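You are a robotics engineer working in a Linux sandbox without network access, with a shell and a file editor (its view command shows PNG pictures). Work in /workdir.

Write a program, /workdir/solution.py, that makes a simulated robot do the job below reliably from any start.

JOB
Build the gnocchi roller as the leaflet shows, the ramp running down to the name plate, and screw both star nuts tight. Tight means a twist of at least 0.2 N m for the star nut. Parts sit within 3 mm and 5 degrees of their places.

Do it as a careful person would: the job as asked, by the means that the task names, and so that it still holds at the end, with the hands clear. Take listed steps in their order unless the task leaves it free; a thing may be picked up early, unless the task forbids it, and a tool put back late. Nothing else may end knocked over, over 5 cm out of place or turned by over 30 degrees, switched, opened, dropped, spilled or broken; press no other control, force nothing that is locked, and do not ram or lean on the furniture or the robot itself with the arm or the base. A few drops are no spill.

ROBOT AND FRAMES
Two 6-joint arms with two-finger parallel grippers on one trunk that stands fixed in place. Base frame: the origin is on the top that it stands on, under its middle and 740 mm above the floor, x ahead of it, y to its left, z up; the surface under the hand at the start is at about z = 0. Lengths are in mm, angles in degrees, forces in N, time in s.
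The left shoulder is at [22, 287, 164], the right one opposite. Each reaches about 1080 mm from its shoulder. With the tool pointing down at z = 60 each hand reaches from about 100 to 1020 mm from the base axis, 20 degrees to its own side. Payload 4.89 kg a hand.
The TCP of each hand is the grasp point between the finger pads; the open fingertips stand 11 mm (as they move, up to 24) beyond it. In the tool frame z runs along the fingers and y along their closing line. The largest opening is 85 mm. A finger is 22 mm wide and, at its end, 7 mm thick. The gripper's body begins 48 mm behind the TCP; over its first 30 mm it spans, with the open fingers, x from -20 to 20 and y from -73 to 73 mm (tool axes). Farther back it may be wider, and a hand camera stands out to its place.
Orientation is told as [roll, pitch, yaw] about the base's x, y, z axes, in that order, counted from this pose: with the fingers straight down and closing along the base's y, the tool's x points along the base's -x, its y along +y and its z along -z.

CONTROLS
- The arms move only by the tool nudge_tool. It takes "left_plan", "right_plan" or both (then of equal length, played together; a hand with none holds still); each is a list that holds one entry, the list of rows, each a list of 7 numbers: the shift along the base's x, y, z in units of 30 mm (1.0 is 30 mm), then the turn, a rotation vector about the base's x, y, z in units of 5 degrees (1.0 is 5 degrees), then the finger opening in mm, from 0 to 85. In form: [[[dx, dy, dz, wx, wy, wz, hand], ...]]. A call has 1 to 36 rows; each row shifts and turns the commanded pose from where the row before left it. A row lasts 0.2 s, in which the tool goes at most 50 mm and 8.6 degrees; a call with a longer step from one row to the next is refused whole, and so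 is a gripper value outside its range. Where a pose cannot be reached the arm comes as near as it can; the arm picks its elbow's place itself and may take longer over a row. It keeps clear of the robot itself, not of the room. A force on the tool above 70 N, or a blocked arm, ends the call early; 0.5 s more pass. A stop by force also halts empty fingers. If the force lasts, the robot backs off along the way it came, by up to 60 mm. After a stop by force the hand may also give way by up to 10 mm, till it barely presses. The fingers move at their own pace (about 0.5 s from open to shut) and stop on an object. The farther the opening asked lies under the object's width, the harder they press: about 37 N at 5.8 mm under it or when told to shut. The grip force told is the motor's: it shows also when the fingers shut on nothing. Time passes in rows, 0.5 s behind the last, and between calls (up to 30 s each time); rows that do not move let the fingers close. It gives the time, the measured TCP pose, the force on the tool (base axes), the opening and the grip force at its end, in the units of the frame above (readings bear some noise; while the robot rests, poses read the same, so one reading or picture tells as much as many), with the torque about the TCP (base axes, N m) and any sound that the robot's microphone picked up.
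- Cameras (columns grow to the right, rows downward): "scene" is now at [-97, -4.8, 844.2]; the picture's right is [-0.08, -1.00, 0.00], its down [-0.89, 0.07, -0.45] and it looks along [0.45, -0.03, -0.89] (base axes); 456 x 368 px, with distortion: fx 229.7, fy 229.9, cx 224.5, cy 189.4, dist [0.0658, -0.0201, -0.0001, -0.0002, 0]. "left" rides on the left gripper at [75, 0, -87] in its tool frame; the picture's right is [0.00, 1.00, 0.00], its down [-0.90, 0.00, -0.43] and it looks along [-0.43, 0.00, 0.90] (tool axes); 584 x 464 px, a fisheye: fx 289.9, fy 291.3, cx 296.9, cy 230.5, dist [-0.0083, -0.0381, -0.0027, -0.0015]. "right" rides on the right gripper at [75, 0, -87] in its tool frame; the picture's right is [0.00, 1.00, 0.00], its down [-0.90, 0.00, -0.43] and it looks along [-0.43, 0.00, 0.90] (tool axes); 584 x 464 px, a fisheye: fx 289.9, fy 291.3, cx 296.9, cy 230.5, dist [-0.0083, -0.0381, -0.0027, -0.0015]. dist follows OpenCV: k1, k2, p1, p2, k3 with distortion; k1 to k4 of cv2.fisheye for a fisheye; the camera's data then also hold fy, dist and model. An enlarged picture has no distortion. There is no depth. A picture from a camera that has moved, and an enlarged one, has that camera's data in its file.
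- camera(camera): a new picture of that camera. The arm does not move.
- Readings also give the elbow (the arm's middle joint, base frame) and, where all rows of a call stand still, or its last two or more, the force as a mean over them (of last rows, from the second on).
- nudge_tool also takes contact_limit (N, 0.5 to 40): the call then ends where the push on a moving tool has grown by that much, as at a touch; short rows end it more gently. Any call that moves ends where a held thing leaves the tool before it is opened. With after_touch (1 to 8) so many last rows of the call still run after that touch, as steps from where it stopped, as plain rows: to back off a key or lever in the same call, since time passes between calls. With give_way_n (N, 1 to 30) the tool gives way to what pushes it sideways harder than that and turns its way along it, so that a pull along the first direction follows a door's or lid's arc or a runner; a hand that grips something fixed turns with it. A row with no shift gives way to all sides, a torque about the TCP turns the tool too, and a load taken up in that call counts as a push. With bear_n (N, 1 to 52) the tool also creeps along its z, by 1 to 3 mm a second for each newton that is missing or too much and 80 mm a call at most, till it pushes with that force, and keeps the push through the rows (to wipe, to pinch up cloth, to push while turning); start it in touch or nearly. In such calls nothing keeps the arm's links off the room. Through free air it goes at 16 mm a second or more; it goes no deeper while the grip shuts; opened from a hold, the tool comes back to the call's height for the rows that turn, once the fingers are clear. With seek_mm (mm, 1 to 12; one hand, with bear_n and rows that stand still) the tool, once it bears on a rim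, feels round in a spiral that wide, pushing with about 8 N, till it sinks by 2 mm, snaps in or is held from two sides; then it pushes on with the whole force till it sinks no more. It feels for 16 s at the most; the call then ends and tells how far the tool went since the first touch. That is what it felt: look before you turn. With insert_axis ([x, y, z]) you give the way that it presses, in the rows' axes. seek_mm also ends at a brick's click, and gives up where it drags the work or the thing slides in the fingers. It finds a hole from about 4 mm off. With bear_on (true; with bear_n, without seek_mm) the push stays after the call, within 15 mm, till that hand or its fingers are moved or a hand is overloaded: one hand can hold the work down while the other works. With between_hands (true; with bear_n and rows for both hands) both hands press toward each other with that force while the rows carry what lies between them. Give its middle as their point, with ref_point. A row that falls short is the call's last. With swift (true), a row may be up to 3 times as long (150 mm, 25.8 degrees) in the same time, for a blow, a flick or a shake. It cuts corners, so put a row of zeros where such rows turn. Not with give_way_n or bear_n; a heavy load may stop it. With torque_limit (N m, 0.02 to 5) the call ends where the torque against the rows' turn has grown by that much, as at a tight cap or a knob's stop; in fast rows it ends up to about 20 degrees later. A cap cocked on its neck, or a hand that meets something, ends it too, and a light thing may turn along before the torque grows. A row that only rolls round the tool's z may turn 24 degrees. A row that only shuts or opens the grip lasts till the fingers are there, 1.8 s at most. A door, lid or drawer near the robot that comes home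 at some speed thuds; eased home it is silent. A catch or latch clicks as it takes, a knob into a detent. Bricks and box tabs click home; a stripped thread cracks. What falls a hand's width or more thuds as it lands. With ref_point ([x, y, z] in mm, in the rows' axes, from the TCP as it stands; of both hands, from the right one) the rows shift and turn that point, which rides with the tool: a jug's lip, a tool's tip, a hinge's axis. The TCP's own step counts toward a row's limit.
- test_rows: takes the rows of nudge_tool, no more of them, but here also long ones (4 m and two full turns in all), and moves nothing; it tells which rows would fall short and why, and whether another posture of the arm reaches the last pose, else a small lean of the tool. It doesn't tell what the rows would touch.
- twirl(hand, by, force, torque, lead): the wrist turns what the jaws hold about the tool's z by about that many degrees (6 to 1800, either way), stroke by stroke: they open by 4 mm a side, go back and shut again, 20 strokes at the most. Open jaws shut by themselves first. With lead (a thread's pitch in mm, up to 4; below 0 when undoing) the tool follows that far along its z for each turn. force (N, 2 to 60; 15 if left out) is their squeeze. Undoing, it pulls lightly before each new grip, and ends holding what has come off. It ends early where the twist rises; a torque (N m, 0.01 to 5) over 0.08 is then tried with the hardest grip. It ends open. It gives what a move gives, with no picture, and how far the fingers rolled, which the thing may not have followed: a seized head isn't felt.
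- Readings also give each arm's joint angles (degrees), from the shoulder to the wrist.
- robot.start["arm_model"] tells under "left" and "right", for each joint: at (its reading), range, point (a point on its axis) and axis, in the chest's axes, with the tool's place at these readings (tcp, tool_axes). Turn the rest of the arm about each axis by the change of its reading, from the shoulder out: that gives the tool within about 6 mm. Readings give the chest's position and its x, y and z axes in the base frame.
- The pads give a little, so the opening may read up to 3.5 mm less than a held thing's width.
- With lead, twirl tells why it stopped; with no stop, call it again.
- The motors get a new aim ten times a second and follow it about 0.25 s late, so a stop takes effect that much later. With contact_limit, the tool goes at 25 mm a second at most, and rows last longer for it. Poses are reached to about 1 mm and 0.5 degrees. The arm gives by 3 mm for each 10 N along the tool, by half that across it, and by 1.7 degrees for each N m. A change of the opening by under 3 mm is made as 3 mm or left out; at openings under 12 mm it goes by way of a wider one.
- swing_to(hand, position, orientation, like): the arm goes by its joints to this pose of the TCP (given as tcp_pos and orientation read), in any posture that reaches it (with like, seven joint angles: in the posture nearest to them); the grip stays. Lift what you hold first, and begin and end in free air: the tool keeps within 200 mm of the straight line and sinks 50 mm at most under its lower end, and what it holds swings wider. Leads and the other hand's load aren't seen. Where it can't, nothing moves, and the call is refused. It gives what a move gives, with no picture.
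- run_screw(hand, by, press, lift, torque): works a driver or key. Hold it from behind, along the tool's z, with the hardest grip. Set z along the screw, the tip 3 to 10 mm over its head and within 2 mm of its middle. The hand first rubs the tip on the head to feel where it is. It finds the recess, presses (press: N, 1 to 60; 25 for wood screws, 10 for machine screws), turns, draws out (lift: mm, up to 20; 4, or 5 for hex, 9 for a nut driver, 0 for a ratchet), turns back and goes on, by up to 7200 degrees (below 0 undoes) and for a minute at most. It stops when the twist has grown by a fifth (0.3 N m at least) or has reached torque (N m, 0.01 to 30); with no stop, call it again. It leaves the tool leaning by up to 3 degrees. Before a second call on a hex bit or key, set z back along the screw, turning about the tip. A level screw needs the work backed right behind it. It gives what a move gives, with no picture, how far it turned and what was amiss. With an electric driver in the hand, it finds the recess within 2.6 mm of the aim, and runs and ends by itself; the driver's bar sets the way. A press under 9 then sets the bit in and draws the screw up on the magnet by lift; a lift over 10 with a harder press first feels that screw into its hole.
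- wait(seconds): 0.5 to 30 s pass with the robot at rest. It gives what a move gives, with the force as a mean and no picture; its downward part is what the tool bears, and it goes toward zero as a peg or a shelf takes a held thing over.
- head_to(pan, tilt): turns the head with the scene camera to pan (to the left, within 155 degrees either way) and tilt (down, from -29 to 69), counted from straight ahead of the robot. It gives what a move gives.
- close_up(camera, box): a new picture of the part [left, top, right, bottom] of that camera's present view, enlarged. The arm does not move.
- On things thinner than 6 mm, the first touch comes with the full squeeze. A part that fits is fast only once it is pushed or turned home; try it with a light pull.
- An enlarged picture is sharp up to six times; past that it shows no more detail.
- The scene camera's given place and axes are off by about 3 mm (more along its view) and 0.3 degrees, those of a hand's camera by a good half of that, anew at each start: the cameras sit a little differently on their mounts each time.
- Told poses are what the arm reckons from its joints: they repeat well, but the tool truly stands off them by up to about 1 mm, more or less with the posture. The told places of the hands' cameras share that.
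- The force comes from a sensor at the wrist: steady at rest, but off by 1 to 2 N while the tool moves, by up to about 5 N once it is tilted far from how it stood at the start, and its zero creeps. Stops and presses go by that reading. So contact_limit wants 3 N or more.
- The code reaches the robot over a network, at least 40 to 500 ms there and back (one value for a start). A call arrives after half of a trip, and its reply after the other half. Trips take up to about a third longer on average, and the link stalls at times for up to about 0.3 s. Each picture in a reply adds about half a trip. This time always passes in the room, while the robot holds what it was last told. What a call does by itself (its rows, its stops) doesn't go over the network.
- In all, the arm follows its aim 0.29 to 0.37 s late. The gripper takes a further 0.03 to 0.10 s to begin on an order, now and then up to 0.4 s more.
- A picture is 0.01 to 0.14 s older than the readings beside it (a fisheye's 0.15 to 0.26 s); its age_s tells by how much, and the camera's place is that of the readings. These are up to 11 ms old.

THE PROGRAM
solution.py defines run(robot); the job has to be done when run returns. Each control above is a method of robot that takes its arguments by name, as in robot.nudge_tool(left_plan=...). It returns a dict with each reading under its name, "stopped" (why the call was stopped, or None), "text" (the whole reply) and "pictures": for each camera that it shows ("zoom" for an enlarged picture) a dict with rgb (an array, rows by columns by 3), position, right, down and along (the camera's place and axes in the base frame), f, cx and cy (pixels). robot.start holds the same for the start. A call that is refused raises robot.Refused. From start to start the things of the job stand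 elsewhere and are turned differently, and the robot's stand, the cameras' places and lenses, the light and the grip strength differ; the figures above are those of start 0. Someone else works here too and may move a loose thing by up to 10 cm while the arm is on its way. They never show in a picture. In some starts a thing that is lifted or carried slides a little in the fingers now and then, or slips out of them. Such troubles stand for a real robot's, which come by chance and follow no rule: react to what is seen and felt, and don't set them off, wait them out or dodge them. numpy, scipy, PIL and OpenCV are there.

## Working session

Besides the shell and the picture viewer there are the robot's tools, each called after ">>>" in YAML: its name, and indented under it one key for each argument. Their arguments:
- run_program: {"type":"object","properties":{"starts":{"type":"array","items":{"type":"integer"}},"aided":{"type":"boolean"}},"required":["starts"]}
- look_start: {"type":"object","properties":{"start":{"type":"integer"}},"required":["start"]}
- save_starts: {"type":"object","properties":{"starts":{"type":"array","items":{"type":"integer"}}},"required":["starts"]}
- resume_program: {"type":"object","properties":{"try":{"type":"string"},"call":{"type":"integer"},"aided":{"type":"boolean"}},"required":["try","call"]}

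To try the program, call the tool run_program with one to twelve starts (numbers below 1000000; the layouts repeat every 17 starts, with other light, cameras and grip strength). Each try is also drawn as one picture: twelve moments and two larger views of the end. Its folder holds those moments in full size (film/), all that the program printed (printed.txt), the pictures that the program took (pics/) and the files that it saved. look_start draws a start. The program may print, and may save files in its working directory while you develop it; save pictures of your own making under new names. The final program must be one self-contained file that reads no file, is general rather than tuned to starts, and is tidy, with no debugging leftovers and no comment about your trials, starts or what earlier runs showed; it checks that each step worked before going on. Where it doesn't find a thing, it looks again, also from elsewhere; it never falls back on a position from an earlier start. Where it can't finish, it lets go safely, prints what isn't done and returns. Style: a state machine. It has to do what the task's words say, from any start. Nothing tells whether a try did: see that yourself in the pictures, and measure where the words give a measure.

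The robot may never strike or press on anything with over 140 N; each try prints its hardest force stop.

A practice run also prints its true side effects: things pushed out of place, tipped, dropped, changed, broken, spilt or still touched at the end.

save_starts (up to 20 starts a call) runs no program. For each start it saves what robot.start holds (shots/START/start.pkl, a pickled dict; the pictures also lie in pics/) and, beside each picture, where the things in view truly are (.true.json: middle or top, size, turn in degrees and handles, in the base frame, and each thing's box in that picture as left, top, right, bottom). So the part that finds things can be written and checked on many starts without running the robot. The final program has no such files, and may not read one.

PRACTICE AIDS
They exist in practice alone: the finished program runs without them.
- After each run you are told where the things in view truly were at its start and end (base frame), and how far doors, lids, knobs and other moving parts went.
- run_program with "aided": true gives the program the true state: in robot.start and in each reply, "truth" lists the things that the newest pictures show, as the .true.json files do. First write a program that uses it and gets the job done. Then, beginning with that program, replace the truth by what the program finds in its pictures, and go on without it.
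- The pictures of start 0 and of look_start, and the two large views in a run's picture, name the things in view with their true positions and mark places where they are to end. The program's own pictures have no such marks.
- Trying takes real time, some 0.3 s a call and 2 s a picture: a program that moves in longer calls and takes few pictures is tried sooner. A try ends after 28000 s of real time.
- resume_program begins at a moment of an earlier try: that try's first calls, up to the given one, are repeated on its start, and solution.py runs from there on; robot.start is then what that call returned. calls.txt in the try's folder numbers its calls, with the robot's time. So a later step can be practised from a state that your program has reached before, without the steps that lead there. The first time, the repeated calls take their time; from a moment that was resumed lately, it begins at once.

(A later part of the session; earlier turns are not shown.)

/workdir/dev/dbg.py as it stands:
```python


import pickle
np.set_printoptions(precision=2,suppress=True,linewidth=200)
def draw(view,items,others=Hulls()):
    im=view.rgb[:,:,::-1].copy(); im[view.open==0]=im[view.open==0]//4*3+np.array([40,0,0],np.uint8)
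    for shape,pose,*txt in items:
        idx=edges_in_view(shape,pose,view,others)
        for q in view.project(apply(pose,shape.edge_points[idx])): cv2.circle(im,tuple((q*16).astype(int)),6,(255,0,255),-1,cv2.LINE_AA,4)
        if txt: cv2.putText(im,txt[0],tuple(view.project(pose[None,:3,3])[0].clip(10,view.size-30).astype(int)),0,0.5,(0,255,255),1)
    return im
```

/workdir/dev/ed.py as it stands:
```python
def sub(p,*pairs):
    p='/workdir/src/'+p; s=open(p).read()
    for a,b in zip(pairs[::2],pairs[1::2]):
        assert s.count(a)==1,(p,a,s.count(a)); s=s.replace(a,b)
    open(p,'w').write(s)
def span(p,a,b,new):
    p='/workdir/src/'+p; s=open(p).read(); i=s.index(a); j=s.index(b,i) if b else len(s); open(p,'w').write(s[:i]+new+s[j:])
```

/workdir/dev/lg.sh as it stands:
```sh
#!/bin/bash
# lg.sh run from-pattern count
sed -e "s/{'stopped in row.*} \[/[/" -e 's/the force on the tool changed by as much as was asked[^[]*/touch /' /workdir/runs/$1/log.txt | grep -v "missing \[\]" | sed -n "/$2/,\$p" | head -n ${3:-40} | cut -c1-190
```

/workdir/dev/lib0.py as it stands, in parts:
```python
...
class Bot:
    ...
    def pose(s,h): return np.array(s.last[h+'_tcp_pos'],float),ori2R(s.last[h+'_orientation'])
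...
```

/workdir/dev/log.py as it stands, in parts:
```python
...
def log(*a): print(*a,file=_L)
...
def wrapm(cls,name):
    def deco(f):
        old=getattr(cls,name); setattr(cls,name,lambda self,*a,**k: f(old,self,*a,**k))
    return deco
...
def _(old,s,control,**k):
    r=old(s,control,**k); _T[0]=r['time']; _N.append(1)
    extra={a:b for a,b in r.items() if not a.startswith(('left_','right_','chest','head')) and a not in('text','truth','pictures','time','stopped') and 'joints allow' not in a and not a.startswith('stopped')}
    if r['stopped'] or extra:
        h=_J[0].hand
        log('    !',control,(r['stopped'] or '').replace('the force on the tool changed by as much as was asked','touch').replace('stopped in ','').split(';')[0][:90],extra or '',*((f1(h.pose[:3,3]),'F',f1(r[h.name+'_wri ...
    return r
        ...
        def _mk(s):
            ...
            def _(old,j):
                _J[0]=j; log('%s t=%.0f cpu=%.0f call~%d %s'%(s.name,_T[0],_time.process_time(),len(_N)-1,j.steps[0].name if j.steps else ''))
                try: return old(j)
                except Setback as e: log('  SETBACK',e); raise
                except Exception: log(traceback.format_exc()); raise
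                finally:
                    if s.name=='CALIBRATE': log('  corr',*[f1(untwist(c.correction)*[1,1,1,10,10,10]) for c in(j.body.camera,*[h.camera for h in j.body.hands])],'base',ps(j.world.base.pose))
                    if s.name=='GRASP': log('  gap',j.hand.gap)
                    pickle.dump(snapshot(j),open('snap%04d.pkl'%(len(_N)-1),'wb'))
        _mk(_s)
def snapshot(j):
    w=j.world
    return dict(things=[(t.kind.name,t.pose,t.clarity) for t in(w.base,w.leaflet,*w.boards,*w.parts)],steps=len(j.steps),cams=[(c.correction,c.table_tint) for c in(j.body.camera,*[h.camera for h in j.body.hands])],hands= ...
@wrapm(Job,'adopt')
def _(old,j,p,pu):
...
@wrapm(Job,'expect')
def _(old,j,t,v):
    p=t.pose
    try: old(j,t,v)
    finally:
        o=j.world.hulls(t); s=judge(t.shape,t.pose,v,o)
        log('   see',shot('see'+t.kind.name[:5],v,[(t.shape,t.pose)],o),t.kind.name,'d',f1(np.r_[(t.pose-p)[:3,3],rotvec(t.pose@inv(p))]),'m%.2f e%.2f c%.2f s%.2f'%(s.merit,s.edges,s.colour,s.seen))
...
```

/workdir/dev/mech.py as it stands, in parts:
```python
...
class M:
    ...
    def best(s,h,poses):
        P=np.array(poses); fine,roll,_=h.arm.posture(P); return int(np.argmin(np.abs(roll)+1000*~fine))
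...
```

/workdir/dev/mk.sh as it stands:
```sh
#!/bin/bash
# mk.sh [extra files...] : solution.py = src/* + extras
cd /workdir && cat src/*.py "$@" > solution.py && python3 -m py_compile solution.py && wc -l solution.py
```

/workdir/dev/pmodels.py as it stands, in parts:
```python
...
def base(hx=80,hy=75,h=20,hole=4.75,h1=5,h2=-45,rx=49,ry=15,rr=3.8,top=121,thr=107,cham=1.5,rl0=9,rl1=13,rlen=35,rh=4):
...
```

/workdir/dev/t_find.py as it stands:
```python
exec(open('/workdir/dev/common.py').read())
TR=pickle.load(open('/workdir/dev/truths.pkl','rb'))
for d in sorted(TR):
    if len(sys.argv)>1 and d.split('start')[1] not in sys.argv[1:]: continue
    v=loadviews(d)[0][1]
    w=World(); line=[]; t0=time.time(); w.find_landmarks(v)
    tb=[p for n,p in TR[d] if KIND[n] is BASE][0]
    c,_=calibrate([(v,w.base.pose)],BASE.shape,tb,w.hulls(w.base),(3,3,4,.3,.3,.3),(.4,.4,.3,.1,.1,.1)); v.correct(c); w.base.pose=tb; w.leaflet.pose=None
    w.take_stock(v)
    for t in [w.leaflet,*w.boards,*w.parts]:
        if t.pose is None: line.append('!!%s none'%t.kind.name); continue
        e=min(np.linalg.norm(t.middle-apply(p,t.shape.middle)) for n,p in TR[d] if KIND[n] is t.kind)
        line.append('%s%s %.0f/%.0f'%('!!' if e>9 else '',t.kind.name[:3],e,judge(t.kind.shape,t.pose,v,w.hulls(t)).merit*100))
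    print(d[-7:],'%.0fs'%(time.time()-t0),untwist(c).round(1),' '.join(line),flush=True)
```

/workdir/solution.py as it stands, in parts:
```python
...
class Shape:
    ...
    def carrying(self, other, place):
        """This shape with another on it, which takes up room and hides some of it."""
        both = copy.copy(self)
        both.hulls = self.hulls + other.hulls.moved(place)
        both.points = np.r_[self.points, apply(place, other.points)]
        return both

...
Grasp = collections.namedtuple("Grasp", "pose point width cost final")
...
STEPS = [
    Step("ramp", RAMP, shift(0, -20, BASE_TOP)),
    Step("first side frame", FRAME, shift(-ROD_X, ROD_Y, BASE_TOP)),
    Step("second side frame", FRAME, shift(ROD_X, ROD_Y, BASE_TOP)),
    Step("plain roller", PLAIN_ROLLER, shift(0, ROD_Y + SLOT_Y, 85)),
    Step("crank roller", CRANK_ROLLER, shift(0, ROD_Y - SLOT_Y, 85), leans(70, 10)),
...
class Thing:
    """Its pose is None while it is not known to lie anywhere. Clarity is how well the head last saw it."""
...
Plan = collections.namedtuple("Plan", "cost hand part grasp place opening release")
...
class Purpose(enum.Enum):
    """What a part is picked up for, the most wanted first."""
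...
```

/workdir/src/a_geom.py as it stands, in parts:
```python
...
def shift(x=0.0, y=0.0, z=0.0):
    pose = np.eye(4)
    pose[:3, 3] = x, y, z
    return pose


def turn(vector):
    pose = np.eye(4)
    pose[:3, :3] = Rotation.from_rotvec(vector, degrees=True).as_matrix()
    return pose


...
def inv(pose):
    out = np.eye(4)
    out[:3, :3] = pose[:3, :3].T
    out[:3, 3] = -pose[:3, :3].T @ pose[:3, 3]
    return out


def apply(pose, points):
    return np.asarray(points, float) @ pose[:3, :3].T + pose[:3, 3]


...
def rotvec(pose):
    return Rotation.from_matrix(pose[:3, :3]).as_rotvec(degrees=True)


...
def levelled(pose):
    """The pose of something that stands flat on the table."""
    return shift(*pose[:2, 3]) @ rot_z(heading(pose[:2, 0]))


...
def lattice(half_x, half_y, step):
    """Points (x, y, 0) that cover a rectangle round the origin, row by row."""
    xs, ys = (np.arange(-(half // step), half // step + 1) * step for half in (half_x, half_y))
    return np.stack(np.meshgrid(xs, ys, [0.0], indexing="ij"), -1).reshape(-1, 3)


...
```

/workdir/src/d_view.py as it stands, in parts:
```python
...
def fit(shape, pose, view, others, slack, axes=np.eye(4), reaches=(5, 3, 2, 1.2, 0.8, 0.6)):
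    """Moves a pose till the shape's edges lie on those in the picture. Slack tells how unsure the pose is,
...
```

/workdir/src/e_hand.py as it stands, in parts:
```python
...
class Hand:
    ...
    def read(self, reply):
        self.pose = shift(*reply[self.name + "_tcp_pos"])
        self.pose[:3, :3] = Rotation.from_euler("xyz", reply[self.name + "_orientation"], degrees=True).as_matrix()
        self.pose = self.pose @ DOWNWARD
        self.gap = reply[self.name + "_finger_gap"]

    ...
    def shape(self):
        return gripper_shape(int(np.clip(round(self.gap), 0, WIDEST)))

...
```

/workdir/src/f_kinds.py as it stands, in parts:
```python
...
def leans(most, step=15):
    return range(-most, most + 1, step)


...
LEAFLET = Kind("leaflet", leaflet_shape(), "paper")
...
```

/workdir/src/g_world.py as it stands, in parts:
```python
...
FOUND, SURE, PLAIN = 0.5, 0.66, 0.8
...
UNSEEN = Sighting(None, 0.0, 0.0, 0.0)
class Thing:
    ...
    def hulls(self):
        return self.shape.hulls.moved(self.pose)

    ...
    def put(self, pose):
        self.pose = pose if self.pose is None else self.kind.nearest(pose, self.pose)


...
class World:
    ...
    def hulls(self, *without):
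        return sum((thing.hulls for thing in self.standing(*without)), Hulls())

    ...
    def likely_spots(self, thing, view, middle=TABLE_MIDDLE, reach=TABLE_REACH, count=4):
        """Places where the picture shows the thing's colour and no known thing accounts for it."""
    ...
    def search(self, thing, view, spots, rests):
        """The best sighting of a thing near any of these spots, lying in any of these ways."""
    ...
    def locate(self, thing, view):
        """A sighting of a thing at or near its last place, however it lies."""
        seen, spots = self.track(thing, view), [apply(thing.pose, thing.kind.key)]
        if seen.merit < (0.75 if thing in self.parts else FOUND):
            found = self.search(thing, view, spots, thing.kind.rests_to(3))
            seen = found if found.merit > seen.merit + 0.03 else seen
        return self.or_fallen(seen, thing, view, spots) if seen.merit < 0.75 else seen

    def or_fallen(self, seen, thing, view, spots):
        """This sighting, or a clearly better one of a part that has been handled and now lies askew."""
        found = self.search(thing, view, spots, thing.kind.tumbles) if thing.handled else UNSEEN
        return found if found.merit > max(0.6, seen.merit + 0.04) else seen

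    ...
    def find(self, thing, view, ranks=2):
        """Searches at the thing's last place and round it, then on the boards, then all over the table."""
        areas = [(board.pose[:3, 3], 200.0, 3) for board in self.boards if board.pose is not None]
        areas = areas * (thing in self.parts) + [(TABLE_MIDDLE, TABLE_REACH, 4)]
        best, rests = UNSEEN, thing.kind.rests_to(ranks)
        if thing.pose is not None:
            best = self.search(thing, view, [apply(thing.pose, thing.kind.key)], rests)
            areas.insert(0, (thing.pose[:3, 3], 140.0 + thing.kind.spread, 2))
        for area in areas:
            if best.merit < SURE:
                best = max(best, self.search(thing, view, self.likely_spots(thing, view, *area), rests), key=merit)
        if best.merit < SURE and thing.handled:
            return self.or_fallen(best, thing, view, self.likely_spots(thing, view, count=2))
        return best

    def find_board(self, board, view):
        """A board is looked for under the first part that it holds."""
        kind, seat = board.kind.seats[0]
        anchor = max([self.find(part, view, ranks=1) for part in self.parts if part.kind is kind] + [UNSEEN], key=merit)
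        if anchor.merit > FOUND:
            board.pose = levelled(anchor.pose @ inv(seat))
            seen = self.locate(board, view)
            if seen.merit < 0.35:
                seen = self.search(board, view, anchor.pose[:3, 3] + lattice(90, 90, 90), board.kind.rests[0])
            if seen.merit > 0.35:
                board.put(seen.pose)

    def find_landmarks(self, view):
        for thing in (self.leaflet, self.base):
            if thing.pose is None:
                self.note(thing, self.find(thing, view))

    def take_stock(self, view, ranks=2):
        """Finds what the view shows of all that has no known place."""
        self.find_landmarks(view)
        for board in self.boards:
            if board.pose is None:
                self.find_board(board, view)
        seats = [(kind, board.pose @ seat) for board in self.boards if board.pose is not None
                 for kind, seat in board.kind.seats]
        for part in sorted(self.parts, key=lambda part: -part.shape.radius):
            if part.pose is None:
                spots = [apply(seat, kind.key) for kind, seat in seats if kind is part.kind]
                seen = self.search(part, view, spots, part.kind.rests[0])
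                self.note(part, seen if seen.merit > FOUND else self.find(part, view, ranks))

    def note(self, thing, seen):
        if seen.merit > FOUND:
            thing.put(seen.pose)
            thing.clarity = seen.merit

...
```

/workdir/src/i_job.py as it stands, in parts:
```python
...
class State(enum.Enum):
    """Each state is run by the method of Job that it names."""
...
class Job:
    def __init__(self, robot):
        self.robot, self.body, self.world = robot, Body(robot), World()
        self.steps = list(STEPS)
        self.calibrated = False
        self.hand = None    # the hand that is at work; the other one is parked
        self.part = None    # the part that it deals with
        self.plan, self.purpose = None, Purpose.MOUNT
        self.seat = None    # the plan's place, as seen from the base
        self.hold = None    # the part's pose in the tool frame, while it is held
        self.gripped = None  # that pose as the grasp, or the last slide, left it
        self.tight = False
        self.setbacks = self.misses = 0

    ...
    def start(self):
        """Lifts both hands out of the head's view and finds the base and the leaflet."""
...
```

```bash
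cd /workdir; export OMP_NUM_THREADS=1 OPENBLAS_NUM_THREADS=1; cat > /tmp/e1.py <<'E'
exec(open('/workdir/dev/ed.py').read())
span('g_world.py','        if best.merit < SURE and thing.handled:','    def find_landmarks','''        if best.merit < SURE and thing.handled:
            return self.or_fallen(best, thing, view, self.likely_spots(thing, view, count=2))
        return self.along_card(best.pose, view) if thing is self.leaflet and best.pose is not None else best

    def along_card(self, pose, view):
        """The leaflet's ruled lines pass for its ends: of all shifts along it, the one that explains most wins."""
        others = self.hulls(self.leaflet)
        return max((fit(LEAFLET.shape, levelled(pose @ shift(x)), view, others, [6, 6, 1, 0.3, 0.3, 3], reaches=(9, 5, 2))
                    for x in leans(240)), key=lambda sighting: sighting.match ** 2 * sighting.seen)

    def find_board(self, board, view):
        """A board is looked for under the first part that it holds."""
        kind, seat = board.kind.seats[0]
        anchor = max([self.search(part, view, self.likely_spots(part, view, count=5), [turn(rotvec(seat))])
                      for part in self.parts if part.kind is kind] + [UNSEEN], key=merit)
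        if anchor.merit > FOUND:
            board.pose = levelled(anchor.pose @ inv(seat))
            seen = self.locate(board, view)
            if seen.merit < 0.35:
                seen = self.search(board, view, anchor.pose[:3, 3] + lattice(90, 90, 90), board.kind.rests[0])
            if seen.merit > 0.35:
                board.put(seen.pose)

''')
span('g_world.py','    def take_stock','    def note','''    def take_stock(self, view, ranks=2):
        """Finds what the view shows of all that has no known place: first on the boards' holders, then anywhere."""
        self.find_landmarks(view)
        for board in self.boards:
            if board.pose is None:
                self.find_board(board, view)
            for (kind, seat), part in itertools.product(board.kind.seats, self.parts):
                if part.kind is kind and part.pose is None and board.pose is not None:
                    self.note(part, self.search(part, view, [apply(board.pose @ seat, kind.key)], kind.rests[0]))
        for part in sorted(self.parts, key=lambda part: -part.shape.radius):
            if part.pose is None:
                self.note(part, self.find(part, view, ranks))

''')
E
python3 /tmp/e1.py; python3 dev/t_find.py
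```

```text
_start0 39s [-0.7  0.9 -3.6 -0.1 -0.1 -0.1] lea 6/66 sid 1/66 rol 2/89 ram 1/92 sid 1/71 sid 1/64 pla 0/82 cra 2/79 hop 1/87 sta 2/80 sta 4/53 dou 1/75
start15 39s [ 1.7 -2.  -3.2  0.4  0.2  0. ] lea 3/69 sid 1/69 rol 1/76 ram 2/92 sid 2/74 sid 2/84 pla 1/81 cra 2/77 hop 3/92 sta 2/65 !!sta 25/60 dou 0/78
start16 39s [-0.3  0.3  1.7 -0.3 -0.   0.2] lea 1/82 sid 1/65 rol 1/78 ram 1/93 sid 1/72 sid 3/67 pla 2/82 cra 1/79 hop 2/81 sta 2/83 sta 2/54 dou 2/84
_start2 35s [ 1.7 -1.1  0.4  0.1  0.1 -0. ] lea 2/75 sid 2/69 rol 1/66 ram 2/88 sid 3/89 sid 3/82 pla 4/75 cra 2/77 hop 2/75 sta 2/72 sta 2/78 dou 2/71
_start3 29s [-0.3  1.6 -2.9 -0.3 -0.   0.1] lea 3/80 sid 2/64 rol 2/74 ram 2/91 sid 2/76 sid 2/75 pla 1/79 cra 2/72 hop 2/87 sta 1/80 sta 3/79 dou 1/78
_start4 35s [-0.8 -0.7 -1.4  0.1 -0.2 -0. ] lea 3/75 sid 1/65 rol 1/74 ram 2/87 sid 2/73 sid 5/59 pla 1/82 cra 2/79 hop 2/88 sta 2/77 sta 1/84 dou 1/81
_start7 32s [ 1.6 -0.4 -2.3  0.1  0.2  0.1] lea 3/80 sid 2/62 rol 2/75 ram 2/94 sid 2/74 sid 2/80 pla 3/82 cra 3/70 hop 2/86 sta 4/66 sta 3/81 dou 1/79
_start8 32s [ 0.2  0.2 -0.2 -0.1 -0.  -0.1] lea 2/77 sid 1/64 rol 1/77 ram 1/92 sid 1/73 sid 1/74 pla 1/80 cra 2/78 hop 1/85 sta 1/79 sta 2/58 dou 1/79
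_start9 32s [ 0.5 -0.3  0.1 -0.   0.2  0.1] lea 1/69 sid 1/68 rol 2/77 ram 2/92 sid 2/70 sid 2/67 pla 5/79 cra 4/80 hop 2/86 sta 2/70 sta 4/80 dou 2/78
```

```bash
cd /workdir; export OMP_NUM_THREADS=1 OPENBLAS_NUM_THREADS=1; head -5 runs/012_start9/calls.txt; grep -c . runs/012_start9/calls.txt; cut -d' ' -f2-4 runs/012_start9/calls.txt | awk '{print $NF}' | head -0; grep -o "close_up\|test_rows\|nudge_tool\|twirl\|head_to\|camera" runs/012_start7/calls.txt | sort | uniq -c; tail -2 runs/012_start7/calls.txt | cut -c1-200; ls runs/012_start7 | head -20; du -sh runs; df -h /workdir | tail -1
```

```text
1 2.6 s nudge_tool
2 5.5 s nudge_tool
3 8.0 s nudge_tool
4 10.1 s nudge_tool
5 11.5 s head_to
667
      1 camera
    274 close_up
      1 head_to
    316 nudge_tool
    133 test_rows
      6 twirl
730 1487.4 s close_up
731 1492.5 s nudge_tool
calls.txt
d001_seebase.jpg
d002_seebase.jpg
d003_seebase.jpg
d004_seebase.jpg
d005_stock.jpg
d006_seeramp.jpg
d007_seeramp.jpg
d008_hold.jpg
d009_base.jpg
d010_hold.jpg
d011_base.jpg
d012_hold.jpg
d013_base.jpg
d014_seated.jpg
d015_stock.jpg
d016_seeside.jpg
d017_seeside.jpg
d018_hold.jpg
d019_base.jpg
634M	runs
/dev/vda        252G  2.2G   80G   3% /
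```

```bash
cd /workdir; export OMP_NUM_THREADS=1 OPENBLAS_NUM_THREADS=1; timeout 570 python3 dev/t_plan.py 0 3 9 15 2>&1 | tail -70
```

```text
== _start0
  ramp     MO l c3.8 lean 0>0 open 8/18 fc 1.9/0.4 arm 99/99 roll 90>-94 z189 0.6s
  side fra MO l c2.3 lean 0>0 open 18/18 fc 0.0/1.4 arm 99/99 roll 91>89 z225 0.9s
  side fra MO l c2.8 lean 15>15 open 18/18 fc 0.0/1.6 arm 99/99 roll 87>80 z225 0.5s
  plain ro MO r c0.8 lean 0>0 open 17/17 fc 0.0/0.0 arm 99/99 roll -7>-80 z181 0.6s
  crank ro MO l c4.8 lean 5>60 open 17/17 fc 0.0/0.0 arm 99/99 roll 92>-45 z181 0.6s
  hopper   MO l c0.2 lean 0>0 open 18/18 fc 0.0/0.0 arm 99/99 roll -8>-1 z182 0.3s
  star nut MO r c0.6 lean 0>0 open 17/17 fc 0.0/0.0 arm 99/99 roll -48>-74 z222 0.5s
  star nut ST l c6.7 lean 37>53 open 11/17 fc 1.1/0.0 arm 99/86 roll 25>-22 z208 0.7s
  star nut MO l c0.2 lean 0>0 open 17/17 fc 0.0/0.0 arm 99/99 roll 5>-1 z235 0.2s
  dough pu MO l c0.2 lean 0>0 open 18/18 fc 0.0/0.0 arm 99/99 roll 25>-1 z248 0.4s
== start15
  ramp     MO r c3.7 lean 0>0 open 8/18 fc 1.8/0.4 arm 39/99 roll -16>144 z189 0.4s
  side fra MO r c1.5 lean 0>0 open 18/18 fc 0.0/1.4 arm 37/99 roll -5>-33 z225 0.5s
  side fra MO l c1.6 lean 0>0 open 18/18 fc 0.0/1.4 arm 43/99 roll 56>29 z225 0.3s
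  plain ro MO l c0.5 lean 3>0 open 17/17 fc 0.0/0.0 arm 99/99 roll 9>-54 z181 0.4s
  crank ro MO l c4.5 lean 8>60 open 17/17 fc 0.0/0.0 arm 99/99 roll 0>-78 z181 0.5s
  hopper   MO l c4.8 lean 30>30 open 18/18 fc 0.0/0.0 arm 15/99 roll -53>-67 z180 0.3s
  star nut ST l c7.5 lean 35>45 open 4/17 fc 2.6/0.0 arm 99/99 roll -8>-1 z197 1.5s
  star nut MO l c0.4 lean 0>0 open 17/17 fc 0.0/0.0 arm 99/99 roll 9>-51 z222 0.6s
  star nut ST l c10.2 lean 22>60 open 17/17 fc 0.6/0.0 arm 8/38 roll -26>-79 z213 0.4s
  star nut MO l c0.5 lean 0>0 open 17/17 fc 0.0/0.0 arm 99/99 roll -18>-60 z235 0.5s
  dough pu MO l c0.4 lean 0>0 open 18/18 fc 0.0/0.0 arm 99/99 roll -6>-50 z248 0.5s
== _start3
  ramp     MO r c3.8 lean 0>0 open 8/18 fc 1.9/0.4 arm 99/99 roll -16>142 z189 0.5s
  side fra MO r c1.5 lean 0>0 open 18/18 fc 0.0/1.4 arm 99/99 roll -5>-34 z225 0.6s
  side fra MO l c1.6 lean 0>0 open 18/18 fc 0.0/1.4 arm 43/99 roll 57>26 z225 0.3s
  plain ro MO l c0.4 lean 0>0 open 17/17 fc 0.0/0.0 arm 99/99 roll 3>-57 z181 0.6s
  crank ro MO l c6.7 lean 7>50 open 17/17 fc 0.0/1.5 arm 43/20 roll -2>-76 z181 0.6s
  hopper   MO r c1.9 lean 0>0 open 18/18 fc 0.0/0.0 arm 21/99 roll -10>51 z182 0.3s
  star nut MO l c0.5 lean 0>0 open 17/17 fc 0.0/0.0 arm 34/99 roll -43>-53 z222 0.4s
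  star nut SH l c1.7 lean 11>11 open 18/18 fc 0.2/0.0 arm 32/99 roll -21>16 z210 4.0s
  star nut ST r c6.5 lean 26>53 open 17/17 fc 0.0/0.0 arm 21/32 roll -32>-50 z212 1.1s
  star nut MO r c0.4 lean 0>0 open 17/17 fc 0.0/0.0 arm 31/99 roll -13>47 z235 0.5s
  dough pu MO l c0.1 lean 0>0 open 18/18 fc 0.0/0.0 arm 40/99 roll 2>31 z248 0.4s
== _start9
  ramp     MO l c3.8 lean 0>0 open 8/18 fc 1.9/0.4 arm 99/99 roll 90>-94 z189 0.4s
  side fra MO l c2.3 lean 0>0 open 18/18 fc 0.0/1.4 arm 99/99 roll 91>89 z225 0.7s
  side fra MO l c2.3 lean 0>0 open 18/18 fc 0.0/1.4 arm 99/99 roll 91>88 z225 0.4s
  plain ro MO r c1.4 lean 7>0 open 17/17 fc 0.6/0.0 arm 50/99 roll -39>-86 z181 0.6s
  crank ro MO l c6.8 lean 18>60 open 4/17 fc 2.1/0.0 arm 99/99 roll 75>-48 z181 0.6s
  hopper   MO l c0.5 lean 0>0 open 18/18 fc 0.0/0.0 arm 99/99 roll 59>-1 z182 0.2s
  star nut MO l c0.2 lean 0>0 open 17/17 fc 0.0/0.0 arm 99/99 roll -11>0 z222 0.8s
  star nut MO r c0.8 lean 0>0 open 17/17 fc 0.0/0.0 arm 99/99 roll -69>-92 z235 0.4s
  dough pu MO l c0.3 lean 0>0 open 18/18 fc 0.0/0.0 arm 99/99 roll 46>-7 z248 0.4s
```

```bash
cd /workdir; export OMP_NUM_THREADS=1 OPENBLAS_NUM_THREADS=1; python3 - <<'E'
s=open('dev/log.py').read()
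s=s.replace("""def _(old,j,t,v):
    p=t.pose
    try: old(j,t,v)""","""def _(old,j,t,v,*a):
    p=t.pose
    try: old(j,t,v,*a)""")
s=s.replace("_T[0]=r['time']; _N.append(1)","_T[0]=r['time']")
s=s.replace("""log('%s t=%.0f cpu=%.0f call~%d %s'%(s.name,_T[0],_time.process_time(),len(_N)-1,j.steps[0].name if j.steps else ''))
""","""log('%s t=%.0f cpu=%.0f wall=%s call~%d %s'%(s.name,_T[0],_time.process_time(),_time.strftime('%H:%M:%S'),_C[0],j.steps[0].name if j.steps else ''))
                pickle.dump(snapshot(j,s),open('snap%04d.pkl'%_C[0],'wb'))
""")
s=s.replace("""                    pickle.dump(snapshot(j),open('snap%04d.pkl'%(len(_N)-1),'wb'))
""","")
i=s.index('def snapshot'); k=s.index("@wrapm(Job,'adopt')")
s=s[:i]+'''_C=[0]; _M=[]; _S=[None]; _RESUME=None; _HOOK=None
class Counting:
    def __init__(s,robot,start): s.r,s.start,s.Refused=robot,start,robot.Refused
    def __getattr__(s,n):
        def call(**k):
            _C[0]+=1; return getattr(s.r,n)(**k)
        return call
def snapshot(j,state):
    w=j.world; p=j.plan; ix=lambda t: w.parts.index(t) if t in w.parts else None
    return dict(things=[(t.kind.name,t.pose,t.clarity) for t in(w.base,w.leaflet,*w.boards,*w.parts)],handled=[t.handled for t in w.parts],mounted=list(_M),steps=len(j.steps),
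        cams=[(c.correction,c.table_tint) for c in(j.body.camera,*[h.camera for h in j.body.hands])],hands=[(h.pose,h.gap,h.opening) for h in j.body.hands],eye=j.body.eye,
        hand=j.hand and j.hand.name,part=ix(j.part),plan=p and (p.cost,p.hand.name,ix(p.part),tuple(p.grasp),p.place,p.opening,p.release),purpose=j.purpose.name,state=state.name,call=_C[0],start=_S[0],
        plain={k:v for k,v in vars(j).items() if k not in('robot','body','world','steps','hand','part','plan','purpose')},hold=j.hold)
def restore(robot,s):
    st=dict(s['start']); st['pictures']={k:dict(p,rgb=np.zeros(p['rgb'],np.uint8)) for k,p in st['pictures'].items()}
    j=Job(Counting(robot,st)); w=j.world; KN={k.name:k for k in globals().values() if isinstance(k,Kind)}; _C[0]=s['call']; _S[0]=s['start']
    w.parts=[Thing(KN[n]) for n,p,c in s['things'][4:]]
    for t,(n,p,c) in zip((w.base,w.leaflet,*w.boards,*w.parts),s['things']): t.pose,t.clarity=p,c
    for t,h in zip(w.parts,s['handled']): t.handled=h
    for n,p in s['mounted']: w.base.shape=w.base.shape.carrying(KN[n].shape,p); _M.append((n,p))
    j.steps=STEPS[len(STEPS)-s['steps']:]; H={h.name:h for h in j.body.hands}
    for c,(a,b) in zip((j.body.camera,*[h.camera for h in j.body.hands]),s['cams']): c.correction,c.table_tint=a,b
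    for h,(a,b,c) in zip(j.body.hands,s['hands']): h.pose,h.gap,h.opening=a,b,c
    j.body.eye=s['eye']; j.hand=H.get(s['hand']); j.part=None if s['part'] is None else w.parts[s['part']]; j.purpose=Purpose[s['purpose']]; vars(j).update(s['plain'])
    p=s['plan']
    if p: j.plan=Plan(p[0],H[p[1]],None if p[2] is None else w.parts[p[2]],Grasp(*p[3]),*p[4:])
    return j
def run(robot):
    if _RESUME:
        import base64,zlib
        s=pickle.loads(zlib.decompress(base64.b64decode(_RESUME))); j=restore(robot,s); first=[State[s['state']]]; real=j.start
        if _HOOK: first[0]=_HOOK(j) or first[0]
        j.start=lambda: first.pop() if first else real()
        return j.run()
    _S[0]={k:v for k,v in robot.start.items() if k!='pictures'}; _S[0]['pictures']={k:dict(p,rgb=p['rgb'].shape) for k,p in robot.start['pictures'].items()}
    Job(Counting(robot,robot.start)).run()
@wrapm(World,'mount')
def _(old,w,t):
    _M.append((t.kind.name,inv(w.base.pose)@t.pose)); old(w,t)
'''+s[k:]
open('dev/log.py','w').write(s)
open('dev/res.sh','w').write('''#!/bin/bash
# res.sh run call [hook.py] : debug build that resumes from a snapshot
cd /workdir; python3 -c "
import base64,zlib
print('_RESUME=%r'%base64.b64encode(zlib.compress(open('runs/$1/snap%04d.pkl'%$2,'rb').read())).decode())" > /tmp/resume_blob.py
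dev/mk.sh dev/dbg.py dev/log.py /tmp/resume_blob.py $3
''')
E
chmod +x dev/res.sh; sed -i 's/^        self.hand = None    # the hand/        self.hand = None       # the hand/; s/^        self.part = None    # the part/        self.part = None       # the part/; s/^        self.seat = None    # the plan/        self.seat = None       # the plan/; s/^        self.hold = None    # the part/        self.hold = None       # the part/; s/^        self.gripped = None  # that/        self.gripped = None    # that/' src/i_job.py; dev/mk.sh dev/dbg.py dev/log.py; python3 -m pyflakes solution.py 2>/dev/null | head; awk 'length>120{print FILENAME": "FNR}' src/*.py
```

```text
2279 solution.py
src/g_world.py: 202
```

>>> run_program:
  starts: [22,23,27,28]

```text
start 22: the program ran to its end; ended at 994 s after 460 calls; force stops 0; side effects: none; picture: runs/013_start22/film.png
truly, at the start (base frame, mm): gnocchi roller base middle [430.0, 20.0, 61.0], turned 90.0 degrees; ridged ramp middle [392.0, -182.0, 28.0], turned -91.0 degrees; side frame middle [379.0, -327.0, 59.0], turned 89.0 degrees; side frame middle [381.0, -257.0, 59.0], turned 89.0 degrees; plain roller middle [410.0, 220.0, 34.0], turned 180.0 degrees; crank roller middle [445.0, 312.0, 30.0], turned -180.0 degrees; hopper middle [559.0, -241.0, 33.0], turned -96.0 degrees; dough pusher middle [462.0, 151.0, 30.0], turned -171.0 degrees; star nut middle [586.0, -107.0, 11.0], turned -162.0 degrees; star nut middle [535.0, 365.0, 37.0], turned 90.0 degrees; side frame board middle [451.0, -253.0, 19.0], turned 89.0 degrees; roller board middle [450.0, 290.0, 10.0], turned 90.0 degrees; gnocchi roller leaflet middle [179.0, -5.0, 133.0], turned 89.0 degrees
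truly, at the end (base frame, mm): gnocchi roller base middle [428.0, 22.0, 61.0], turned 91.0 degrees; ridged ramp middle [448.0, 22.0, 32.0], turned 91.0 degrees; side frame middle [411.0, 70.0, 63.0], turned 92.0 degrees; side frame middle [414.0, -27.0, 63.0], turned 91.0 degrees; plain roller middle [393.0, 21.0, 85.0], turned 92.0 degrees; crank roller middle [427.0, 46.0, 68.0], turned 92.0 degrees; hopper middle [413.0, 21.0, 122.0], turned -89.0 degrees; dough pusher middle [413.0, 22.0, 141.0], turned -91.0 degrees; star nut middle [411.0, 70.0, 131.0], turned 12.0 degrees; star nut middle [414.0, -28.0, 131.0], turned 12.0 degrees
The ramp is in place.
The first side frame is in place.
The second side frame is in place.
The plain roller is in place.
Setback in INSERT: the hand would not fit at the place with the part held so
The crank roller is in place.
The hopper is in place.
The first star nut is in place.
The second star nut is in place.
Setback in INSERT: the hand would not fit at the place with the part held so
The dough pusher is in place.
The gnocchi roller is built.

start 23: the program ran to its end; ended at 1138 s after 576 calls; force stops 0; side effects: none; picture: runs/013_start23/film.png
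truly, at the start (base frame, mm): gnocchi roller base middle [430.0, 20.0, 61.0], turned 90.0 degrees; ridged ramp middle [390.0, -180.0, 28.0], turned -90.0 degrees; side frame middle [380.0, -325.0, 59.0], turned 90.0 degrees; side frame middle [380.0, -255.0, 59.0], turned 90.0 degrees; plain roller middle [392.0, 230.0, 34.0], turned -179.0 degrees; crank roller middle [426.0, 323.0, 30.0], turned -179.0 degrees; hopper middle [545.0, -310.0, 33.0], turned -103.0 degrees; dough pusher middle [518.0, 165.0, 30.0], turned -67.0 degrees; star nut middle [544.0, -151.0, 29.0], turned 170.0 degrees; star nut middle [537.0, 253.0, 29.0], turned -68.0 degrees; roller board middle [432.0, 301.0, 10.0], turned 91.0 degrees; side frame board middle [450.0, -250.0, 19.0], turned 90.0 degrees
truly, at the end (base frame, mm): gnocchi roller base middle [430.0, 20.0, 61.0], turned 90.0 degrees; ridged ramp middle [450.0, 20.0, 32.0], turned 90.0 degrees; side frame middle [415.0, 68.0, 63.0], turned 90.0 degrees; side frame middle [415.0, -30.0, 63.0], turned 90.0 degrees; plain roller middle [397.0, 20.0, 85.0], turned 90.0 degrees; crank roller middle [437.0, 46.0, 68.0], turned 90.0 degrees; hopper middle [416.0, 20.0, 122.0], turned -90.0 degrees; dough pusher middle [416.0, 20.0, 141.0], turned -90.0 degrees; star nut middle [415.0, -29.0, 131.0], turned -108.0 degrees; star nut middle [415.0, 69.0, 131.0], turned 11.0 degrees
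The ramp is in place.
The first side frame is in place.
The second side frame is in place.
The plain roller is in place.
The crank roller is in place.
The hopper is in place.
Setback in APPROACH: the star nut is not where it was
Setback in APPROACH: the star nut is not where it was
Setback in APPROACH: the star nut is not where it was
Setback in APPROACH: the star nut is not where it was
Setback in APPROACH: the star nut is not where it was
The first star nut is in place.
The second star nut is in place.
The dough pusher is in place.
The gnocchi roller is built.

start 27: the program ran to its end; ended at 815 s after 525 calls; force stops 0; side effects: none; picture: runs/013_start27/film.png
truly, at the start (base frame, mm): gnocchi roller base middle [342.0, -11.0, 61.0], turned 136.0 degrees; ridged ramp middle [474.0, -205.0, 28.0], turned -45.0 degrees; side frame middle [569.0, -314.0, 59.0], turned 135.0 degrees; side frame middle [520.0, -265.0, 59.0], turned 135.0 degrees; plain roller middle [199.0, 82.0, 34.0], turned -132.0 degrees; crank roller middle [154.0, 169.0, 30.0], turned -132.0 degrees; hopper middle [675.0, -158.0, 33.0], turned 121.0 degrees; dough pusher middle [326.0, 165.0, 46.0], turned 154.0 degrees; star nut middle [576.0, -66.0, 28.0], turned -57.0 degrees; star nut middle [176.0, 272.0, 37.0], turned 138.0 degrees; gnocchi roller leaflet middle [199.0, -272.0, 133.0], turned 130.0 degrees; side frame board middle [566.0, -212.0, 19.0], turned 135.0 degrees
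truly, at the end (base frame, mm): gnocchi roller base middle [342.0, -11.0, 61.0], turned 136.0 degrees; ridged ramp middle [356.0, 3.0, 32.0], turned 136.0 degrees; side frame middle [296.0, 13.0, 63.0], turned 136.0 degrees; side frame middle [368.0, -55.0, 63.0], turned 136.0 degrees; plain roller middle [319.0, -34.0, 85.0], turned 136.0 degrees; crank roller middle [328.0, 12.0, 68.0], turned 136.0 degrees; hopper middle [332.0, -22.0, 122.0], turned 136.0 degrees; dough pusher middle [326.0, 165.0, 46.0], turned 154.0 degrees; star nut middle [367.0, -56.0, 131.0], turned -65.0 degrees; star nut middle [190.0, 296.0, 27.0], turned 160.0 degrees; roller board middle [174.0, 158.0, 10.0], turned 138.0 degrees
The ramp is in place.
The first side frame is in place.
The second side frame is in place.
The plain roller is in place.
The crank roller is in place.
The hopper is in place.
Setback in CARRY: stopped in row 4 (left hand): the held thing left the tool; the commanded pose is now the measured one
The first star nut is in place.
Setback in APPROACH: there is no clear way
Setback in SURVEY: stopped in row 2 (right hand): the arm was blocked (upper arm on something outside); the commanded pose is now the measured one
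Setback in SURVEY: the arm fell short
Setback in SURVEY: the arm fell short
Setback in SURVEY: the arm fell short
Setback in SURVEY: the arm fell short
Setback in SURVEY: stopped in row 1 (right hand): the arm was blocked (forearm on the other arm); the commanded pose is now the measured one
Setback in SURVEY: stopped in row 2 (right hand): the arm was blocked (forearm on the other arm); the commanded pose is now the measured one
Setback in SURVEY: the arm fell short
Setback in SURVEY: the arm fell short
Setback in SURVEY: the arm fell short
Setback in SURVEY: the arm fell short
Setback in SURVEY: the arm fell short
Setback in SURVEY: the arm fell short
Setback in SURVEY: the arm fell short
Not done: second star nut, dough pusher
The hand could not be parked: the arm fell short

start 28: the program ran to its end; ended at 954 s after 427 calls; force stops 0; side effects: none; picture: runs/013_start28/film.png
truly, at the start (base frame, mm): gnocchi roller base middle [468.0, 37.0, 61.0], turned 81.0 degrees; ridged ramp middle [390.0, -180.0, 28.0], turned -90.0 degrees; side frame middle [380.0, -325.0, 59.0], turned 90.0 degrees; side frame middle [380.0, -255.0, 59.0], turned 90.0 degrees; plain roller middle [413.0, 219.0, 34.0], turned 178.0 degrees; crank roller middle [451.0, 309.0, 30.0], turned 178.0 degrees; hopper middle [521.0, -296.0, 33.0], turned 34.0 degrees; dough pusher middle [545.0, 179.0, 46.0], turned 62.0 degrees; star nut middle [558.0, -182.0, 29.0], turned 32.0 degrees; star nut middle [544.0, 359.0, 37.0], turned 88.0 degrees; side frame board middle [450.0, -250.0, 19.0], turned 90.0 degrees; roller board middle [456.0, 287.0, 10.0], turned 88.0 degrees
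truly, at the end (base frame, mm): gnocchi roller base middle [468.0, 38.0, 61.0], turned 81.0 degrees; ridged ramp middle [487.0, 34.0, 32.0], turned 80.0 degrees; side frame middle [461.0, 89.0, 63.0], turned 81.0 degrees; side frame middle [445.0, -8.0, 63.0], turned 81.0 degrees; plain roller middle [435.0, 44.0, 85.0], turned -99.0 degrees; crank roller middle [478.0, 62.0, 68.0], turned 81.0 degrees; hopper middle [453.0, 40.0, 122.0], turned 81.0 degrees; dough pusher middle [452.0, 39.0, 141.0], turned 81.0 degrees; star nut middle [461.0, 88.0, 131.0], turned 11.0 degrees; star nut middle [445.0, -8.0, 131.0], turned -6.0 degrees
The ramp is in place.
The first side frame is in place.
The second side frame is in place.
The plain roller is in place.
The crank roller is in place.
The hopper is in place.
The first star nut is in place.
The second star nut is in place.
The dough pusher is in place.
The gnocchi roller is built.
```

```bash
cd /workdir; for s in 22 23 27 28; do grep -m1 wall runs/013_start$s/log.txt; grep wall runs/013_start$s/log.txt | tail -1; done; dev/lg.sh 013_start27 "CHOOSE.*first star nut" 130
```

```text
START t=0 cpu=1 wall=08:11:51 call~0 ramp
FINISH t=988 cpu=99 wall=08:51:04 call~459 
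START t=0 cpu=1 wall=08:11:51 call~0 ramp
FINISH t=1134 cpu=136 wall=08:54:46 call~575 
START t=0 cpu=1 wall=08:11:52 call~0 ramp
GIVE_UP t=812 cpu=122 wall=08:42:35 call~522 second star nut
START t=0 cpu=1 wall=08:11:51 call~0 ramp
FINISH t=949 cpu=102 wall=08:47:54 call~426 
CHOOSE t=432 cpu=87 wall=08:28:06 call~288 first star nut
    unreachable right [176.1 273.2 71.7] tilt180 yaw-163
    unreachable right [176.1 273.2 71.7] tilt180 yaw-103
    unreachable right [176.1 273.2 71.7] tilt180 yaw137
    unreachable right [176.1 273.2 71.7] tilt180 yaw-148
    unreachable right [176.1 273.2 71.7] tilt180 yaw-43
    unreachable right [176.1 273.2 71.7] tilt180 yaw152
    unreachable right [176.1 273.2 71.7] tilt180 yaw-118
    unreachable right [176.1 273.2 71.7] tilt180 yaw-178
    unreachable right [176.1 273.2 71.7] tilt180 yaw-58
    unreachable right [176.1 273.2 71.7] tilt180 yaw-88
    unreachable right [176.1 273.2 71.7] tilt180 yaw-133
    unreachable right [176.1 273.2 71.7] tilt180 yaw122
    unreachable right [176.1 273.2 71.7] tilt180 yaw167
    unreachable right [176.1 273.2 71.7] tilt180 yaw17
    unreachable right [176.1 273.2 71.7] tilt180 yaw-73
    unreachable right [176.1 273.2 71.7] tilt180 yaw-28
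    unreachable right [176.1 273.2 71.7] tilt180 yaw2
    unreachable right [176.1 273.2 71.7] tilt180 yaw92
    unreachable right [176.1 273.2 71.7] tilt180 yaw32
    unreachable right [176.1 273.2 71.7] tilt180 yaw-13
    unreachable right [176.1 273.2 71.7] tilt180 yaw107
    unreachable right [176.1 273.2 71.7] tilt180 yaw47
    unreachable left [183.3 273.0 70.9] tilt160 yaw178
    unreachable left [183.3 273.8 70.9] tilt160 yaw-176
    unreachable right [169.2 271.2 70.9] tilt160 yaw-163
    unreachable right [170.6 268.5 70.9] tilt160 yaw-139
    unreachable right [170.2 269.1 70.9] tilt160 yaw-145
    unreachable right [171.1 268.0 70.9] tilt160 yaw-133
    unreachable right [169.4 270.4 70.9] tilt160 yaw-157
    unreachable right [169.8 269.8 70.9] tilt160 yaw-151
    unreachable right [169.1 274.9 70.9] tilt160 yaw167
    unreachable right [169.3 275.6 70.9] tilt160 yaw161
    unreachable right [171.7 267.5 70.9] tilt160 yaw-127
    unreachable right [173.0 266.7 70.9] tilt160 yaw-115
    unreachable right [173.7 266.4 70.9] tilt160 yaw-109
    unreachable right [172.3 267.1 70.9] tilt160 yaw-121
    unreachable right [174.4 266.2 70.9] tilt160 yaw-103
    unreachable right [175.1 266.1 70.9] tilt160 yaw-97
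    unreachable right [169.9 277.0 70.9] tilt160 yaw149
    unreachable right [176.6 266.0 70.9] tilt160 yaw-85
    unreachable right [175.9 266.0 70.9] tilt160 yaw-91
    unreachable right [177.4 266.1 70.9] tilt160 yaw-79
    unreachable right [177.0 280.3 70.9] tilt160 yaw-98
  plan STAND left c2.3 w 26.2 open 44 44 lean 20>20 from [176.3 273.1 16.1] tilt0 yaw17 to [551.9 -197.4 16.0] tilt0 yaw30
APPROACH t=432 cpu=95 wall=08:28:39 call~343 first star nut
   see d054 star nut d [-0.6 -0.5 -1.5 0.3 0.4 1.5] m0.84 e0.81 c0.91 s1.00
   see d055 star nut d [-0.6 0.6 0.3 0.9 0.5 0.2] m0.83 e0.79 c0.92 s1.00
GRASP t=452 cpu=95 wall=08:28:48 call~348 first star nut
  gap 26.5
CARRY t=463 cpu=95 wall=08:29:04 call~354 first star nut
    ! nudge_tool row 4 (left hand): the held thing left the tool  [182.4 270.0 212.4] F [-0.4 -0.7 -1.0] T [0.11, -0.02, -0.04] gap 16.4
  SETBACK stopped in row 4 (left hand): the held thing left the tool; the commanded pose is now the measured one
RECOVER t=467 cpu=95 wall=08:29:12 call~356 first star nut
SURVEY t=472 cpu=95 wall=08:29:17 call~358 first star nut
   note star nut [184.2 277.6 22.3] tilt76 yaw162 m0.80 moved 182
CHOOSE t=475 cpu=101 wall=08:29:32 call~368 first star nut
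    unreachable left [204.5 315.9 48.3] tilt146 yaw-90
    unreachable left [204.5 315.9 48.3] tilt146 yaw90
    unreachable left [536.2 -206.5 61.5] tilt120 yaw-150
    unreachable left [567.7 -188.3 61.5] tilt120 yaw-150
    unreachable left [622.6 -164.9 61.5] tilt120 yaw90
    unreachable left [561.0 -181.6 61.5] tilt120 yaw60
    unreachable left [592.8 -262.9 61.5] tilt120 yaw-150
    unreachable left [608.6 -235.6 61.5] tilt120 yaw90
    unreachable left [675.1 -197.1 61.5] tilt120 yaw-180
    unreachable left [677.6 -206.2 61.5] tilt120 yaw-150
    unreachable left [684.2 -181.3 61.5] tilt120 yaw120
    unreachable left [536.2 -206.5 61.5] tilt120 yaw30
    unreachable left [561.0 -181.6 61.5] tilt120 yaw-120
    unreachable left [631.7 -167.3 61.5] tilt120 yaw60
  plan STAND left c4.4 w 26.2 open 44 44 lean 40>35 from [587.9 -80.8 21.8] tilt75 yaw-151 to [551.8 -112.5 16.0] tilt0 yaw180
APPROACH t=475 cpu=104 wall=08:29:52 call~391 first star nut
   see d057 star nut d [1.9 -2.0 -0.8 1.3 -11.1 -2.1] m0.80 e0.91 c0.55 s1.00
   see d058 star nut d [-0.3 0.1 -0.8 2.9 0.8 -0.4] m0.83 e0.79 c0.90 s1.00
GRASP t=494 cpu=105 wall=08:30:03 call~396 first star nut
  gap 26.5
CARRY t=506 cpu=105 wall=08:30:17 call~403 first star nut
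SET_DOWN t=512 cpu=105 wall=08:30:30 call~405 first star nut
   hold d059 [2.6 0.1 -1.0 -0.0 5.9 -0.3] m0.90 e0.90 c0.92 s0.71 gap 26.5
   hold d060 [-0.2 0.3 0.4 0.0 -0.2 -0.2] m0.90 e0.89 c0.93 s0.73 gap 26.5
    ! nudge_tool row 10 (left hand): touch  [551.6 -123.6 68.5] F [0.9 0.0 -0.6] T [0.1, 0.06, 0.03] gap 26.5
    feel short by [0.2 -0.1 6.9]
RELEASE t=523 cpu=105 wall=08:30:52 call~410 first star nut
VERIFY t=529 cpu=105 wall=08:31:00 call~412 first star nut
   see d061 star nut d [0.1 -6.6 -1.4 -0.6 -0.1 0.2] m0.85 e0.81 c0.95 s1.00
CHOOSE t=529 cpu=105 wall=08:31:01 call~413 first star nut
  plan MOUNT left c0.2 w 26.2 open 44 44 lean 1>0 from [551.8 -119.4 15.5] tilt1 yaw-180 to [367.0 -54.5 110.1] tilt0 yaw-164
APPROACH t=529 cpu=105 wall=08:31:02 call~415 first star nut
   see d062 star nut d [0.5 0.3 -0.8 0.2 -0.7 -0.1] m0.73 e0.84 c0.47 s1.00
   see d063 star nut d [0.0 0.2 0.5 0.2 0.1 0.1] m0.68 e0.85 c0.31 s1.00
GRASP t=538 cpu=113 wall=08:31:29 call~420 first star nut
  gap 26.5
CARRY t=554 cpu=113 wall=08:31:46 call~427 first star nut
INSERT t=559 cpu=113 wall=08:31:58 call~429 first star nut
   hold d064 [-1.0 0.2 0.7 0.2 0.5 -0.0] m0.81 e0.94 c0.50 s0.46 gap 26.5
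   base d065 [0.1 0.3 -0.3 -0.0 -0.1 0.0] m0.83 s0.99 to go [-1.5 0.1 -56.1 -0.3 -0.8 0.1]
   hold d066 [-0.3 0.2 0.3 0.2 0.2 -0.0] m0.84 e0.92 c0.63 s0.48 gap 26.5
   base d067 [0.2 -0.0 0.0 0.0 -0.0 -0.0] m0.83 s0.93 to go [-0.4 0.2 -20.3 0.3 0.0 0.1]
    ! nudge_tool row 7 (left hand): touch  [366.1 -54.7 171.7] F [0.9 -3.7 -0.2] T [0.03, 0.06, -0.01] gap 26.5
    feel short by [1.6 -1.4 7.0]
SCREW t=571 cpu=114 wall=08:32:24 call~438 first star nut
    ! twirl  {'fingers rolled': 1050.0, 'strokes': 7} [366.5 -55.2 167.6] F [0.8 -0.2 -1.6] T [0.03, 0.12, 0.02] gap 39.3
   seated d068 True off [0.8 2.1 0.4] m0.82 s1.00 base [0.0 0.2 0.1 -0.0 -0.0 0.0]
    ! twirl  {'fingers rolled': 900.0, 'strokes': 6} [366.6 -55.5 165.7] F [0.8 -0.2 -1.0] T [0.01, 0.11, 0.03] gap 39.3
   seated d069 True off [0.9 -0.1 0.8] m0.78 s1.00 base [-0.1 -0.2 -0.0 0.0 0.0 0.0]
    ! twirl the twist at the wrist rose to the torque asked for {'fingers rolled': 234.0, 'strokes': 4} [366.8 -55.8 165.2] F [0.4 -0.4 -1.3] T [0.05, 0.06, 0.02] gap 39.7
   seated d070 True off [0.7 0.9 0.5] m0.72 s1.00 base [-0.1 0.2 -0.4 -0.1 0.2 -0.1]
RELEASE t=737 cpu=116 wall=08:39:58 call~448 first star nut
VERIFY t=743 cpu=116 wall=08:40:07 call~450 first star nut
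   seated d071 True off [1.1 -1.1 0.1] m0.70 s0.87 base [-0.2 -0.3 0.4 -0.0 -0.0 0.0]
SURVEY t=743 cpu=116 wall=08:40:08 call~451 second star nut
CHOOSE t=748 cpu=118 wall=08:40:22 call~461 second star nut
    unreachable left [204.5 315.9 48.3] tilt146 yaw-90
    unreachable left [204.5 315.9 48.3] tilt146 yaw90
    unreachable left [552.1 -93.9 61.5] tilt120 yaw90
    unreachable left [543.0 -127.9 61.5] tilt120 yaw60
    unreachable left [567.9 -103.0 61.5] tilt120 yaw-150
    unreachable left [607.1 -134.9 61.5] tilt120 yaw-150
    unreachable left [613.8 -110.0 61.5] tilt120 yaw120
    unreachable left [550.8 -191.8 61.5] tilt120 yaw-150
    unreachable left [566.6 -164.5 61.5] tilt120 yaw90
    unreachable left [543.0 -127.9 61.5] tilt120 yaw-120
    unreachable left [622.9 -107.6 61.5] tilt120 yaw90
    unreachable left [561.2 -96.3 61.5] tilt120 yaw60
    unreachable left [561.2 -96.3 61.5] tilt120 yaw-120
  plan STAND right c11.2 w 26.2 open 44 44 lean 16>60 from [184.2 277.6 22.3] tilt76 yaw4 to [552.1 -112.1 16.0] tilt0 yaw-90
APPROACH t=748 cpu=119 wall=08:40:34 call~478 second star nut
   see d073 star nut d [-0.6 -0.4 -0.2 -3.8 -2.0 -1.0] m0.82 e0.84 c0.77 s1.00
  SETBACK there is no clear way
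```

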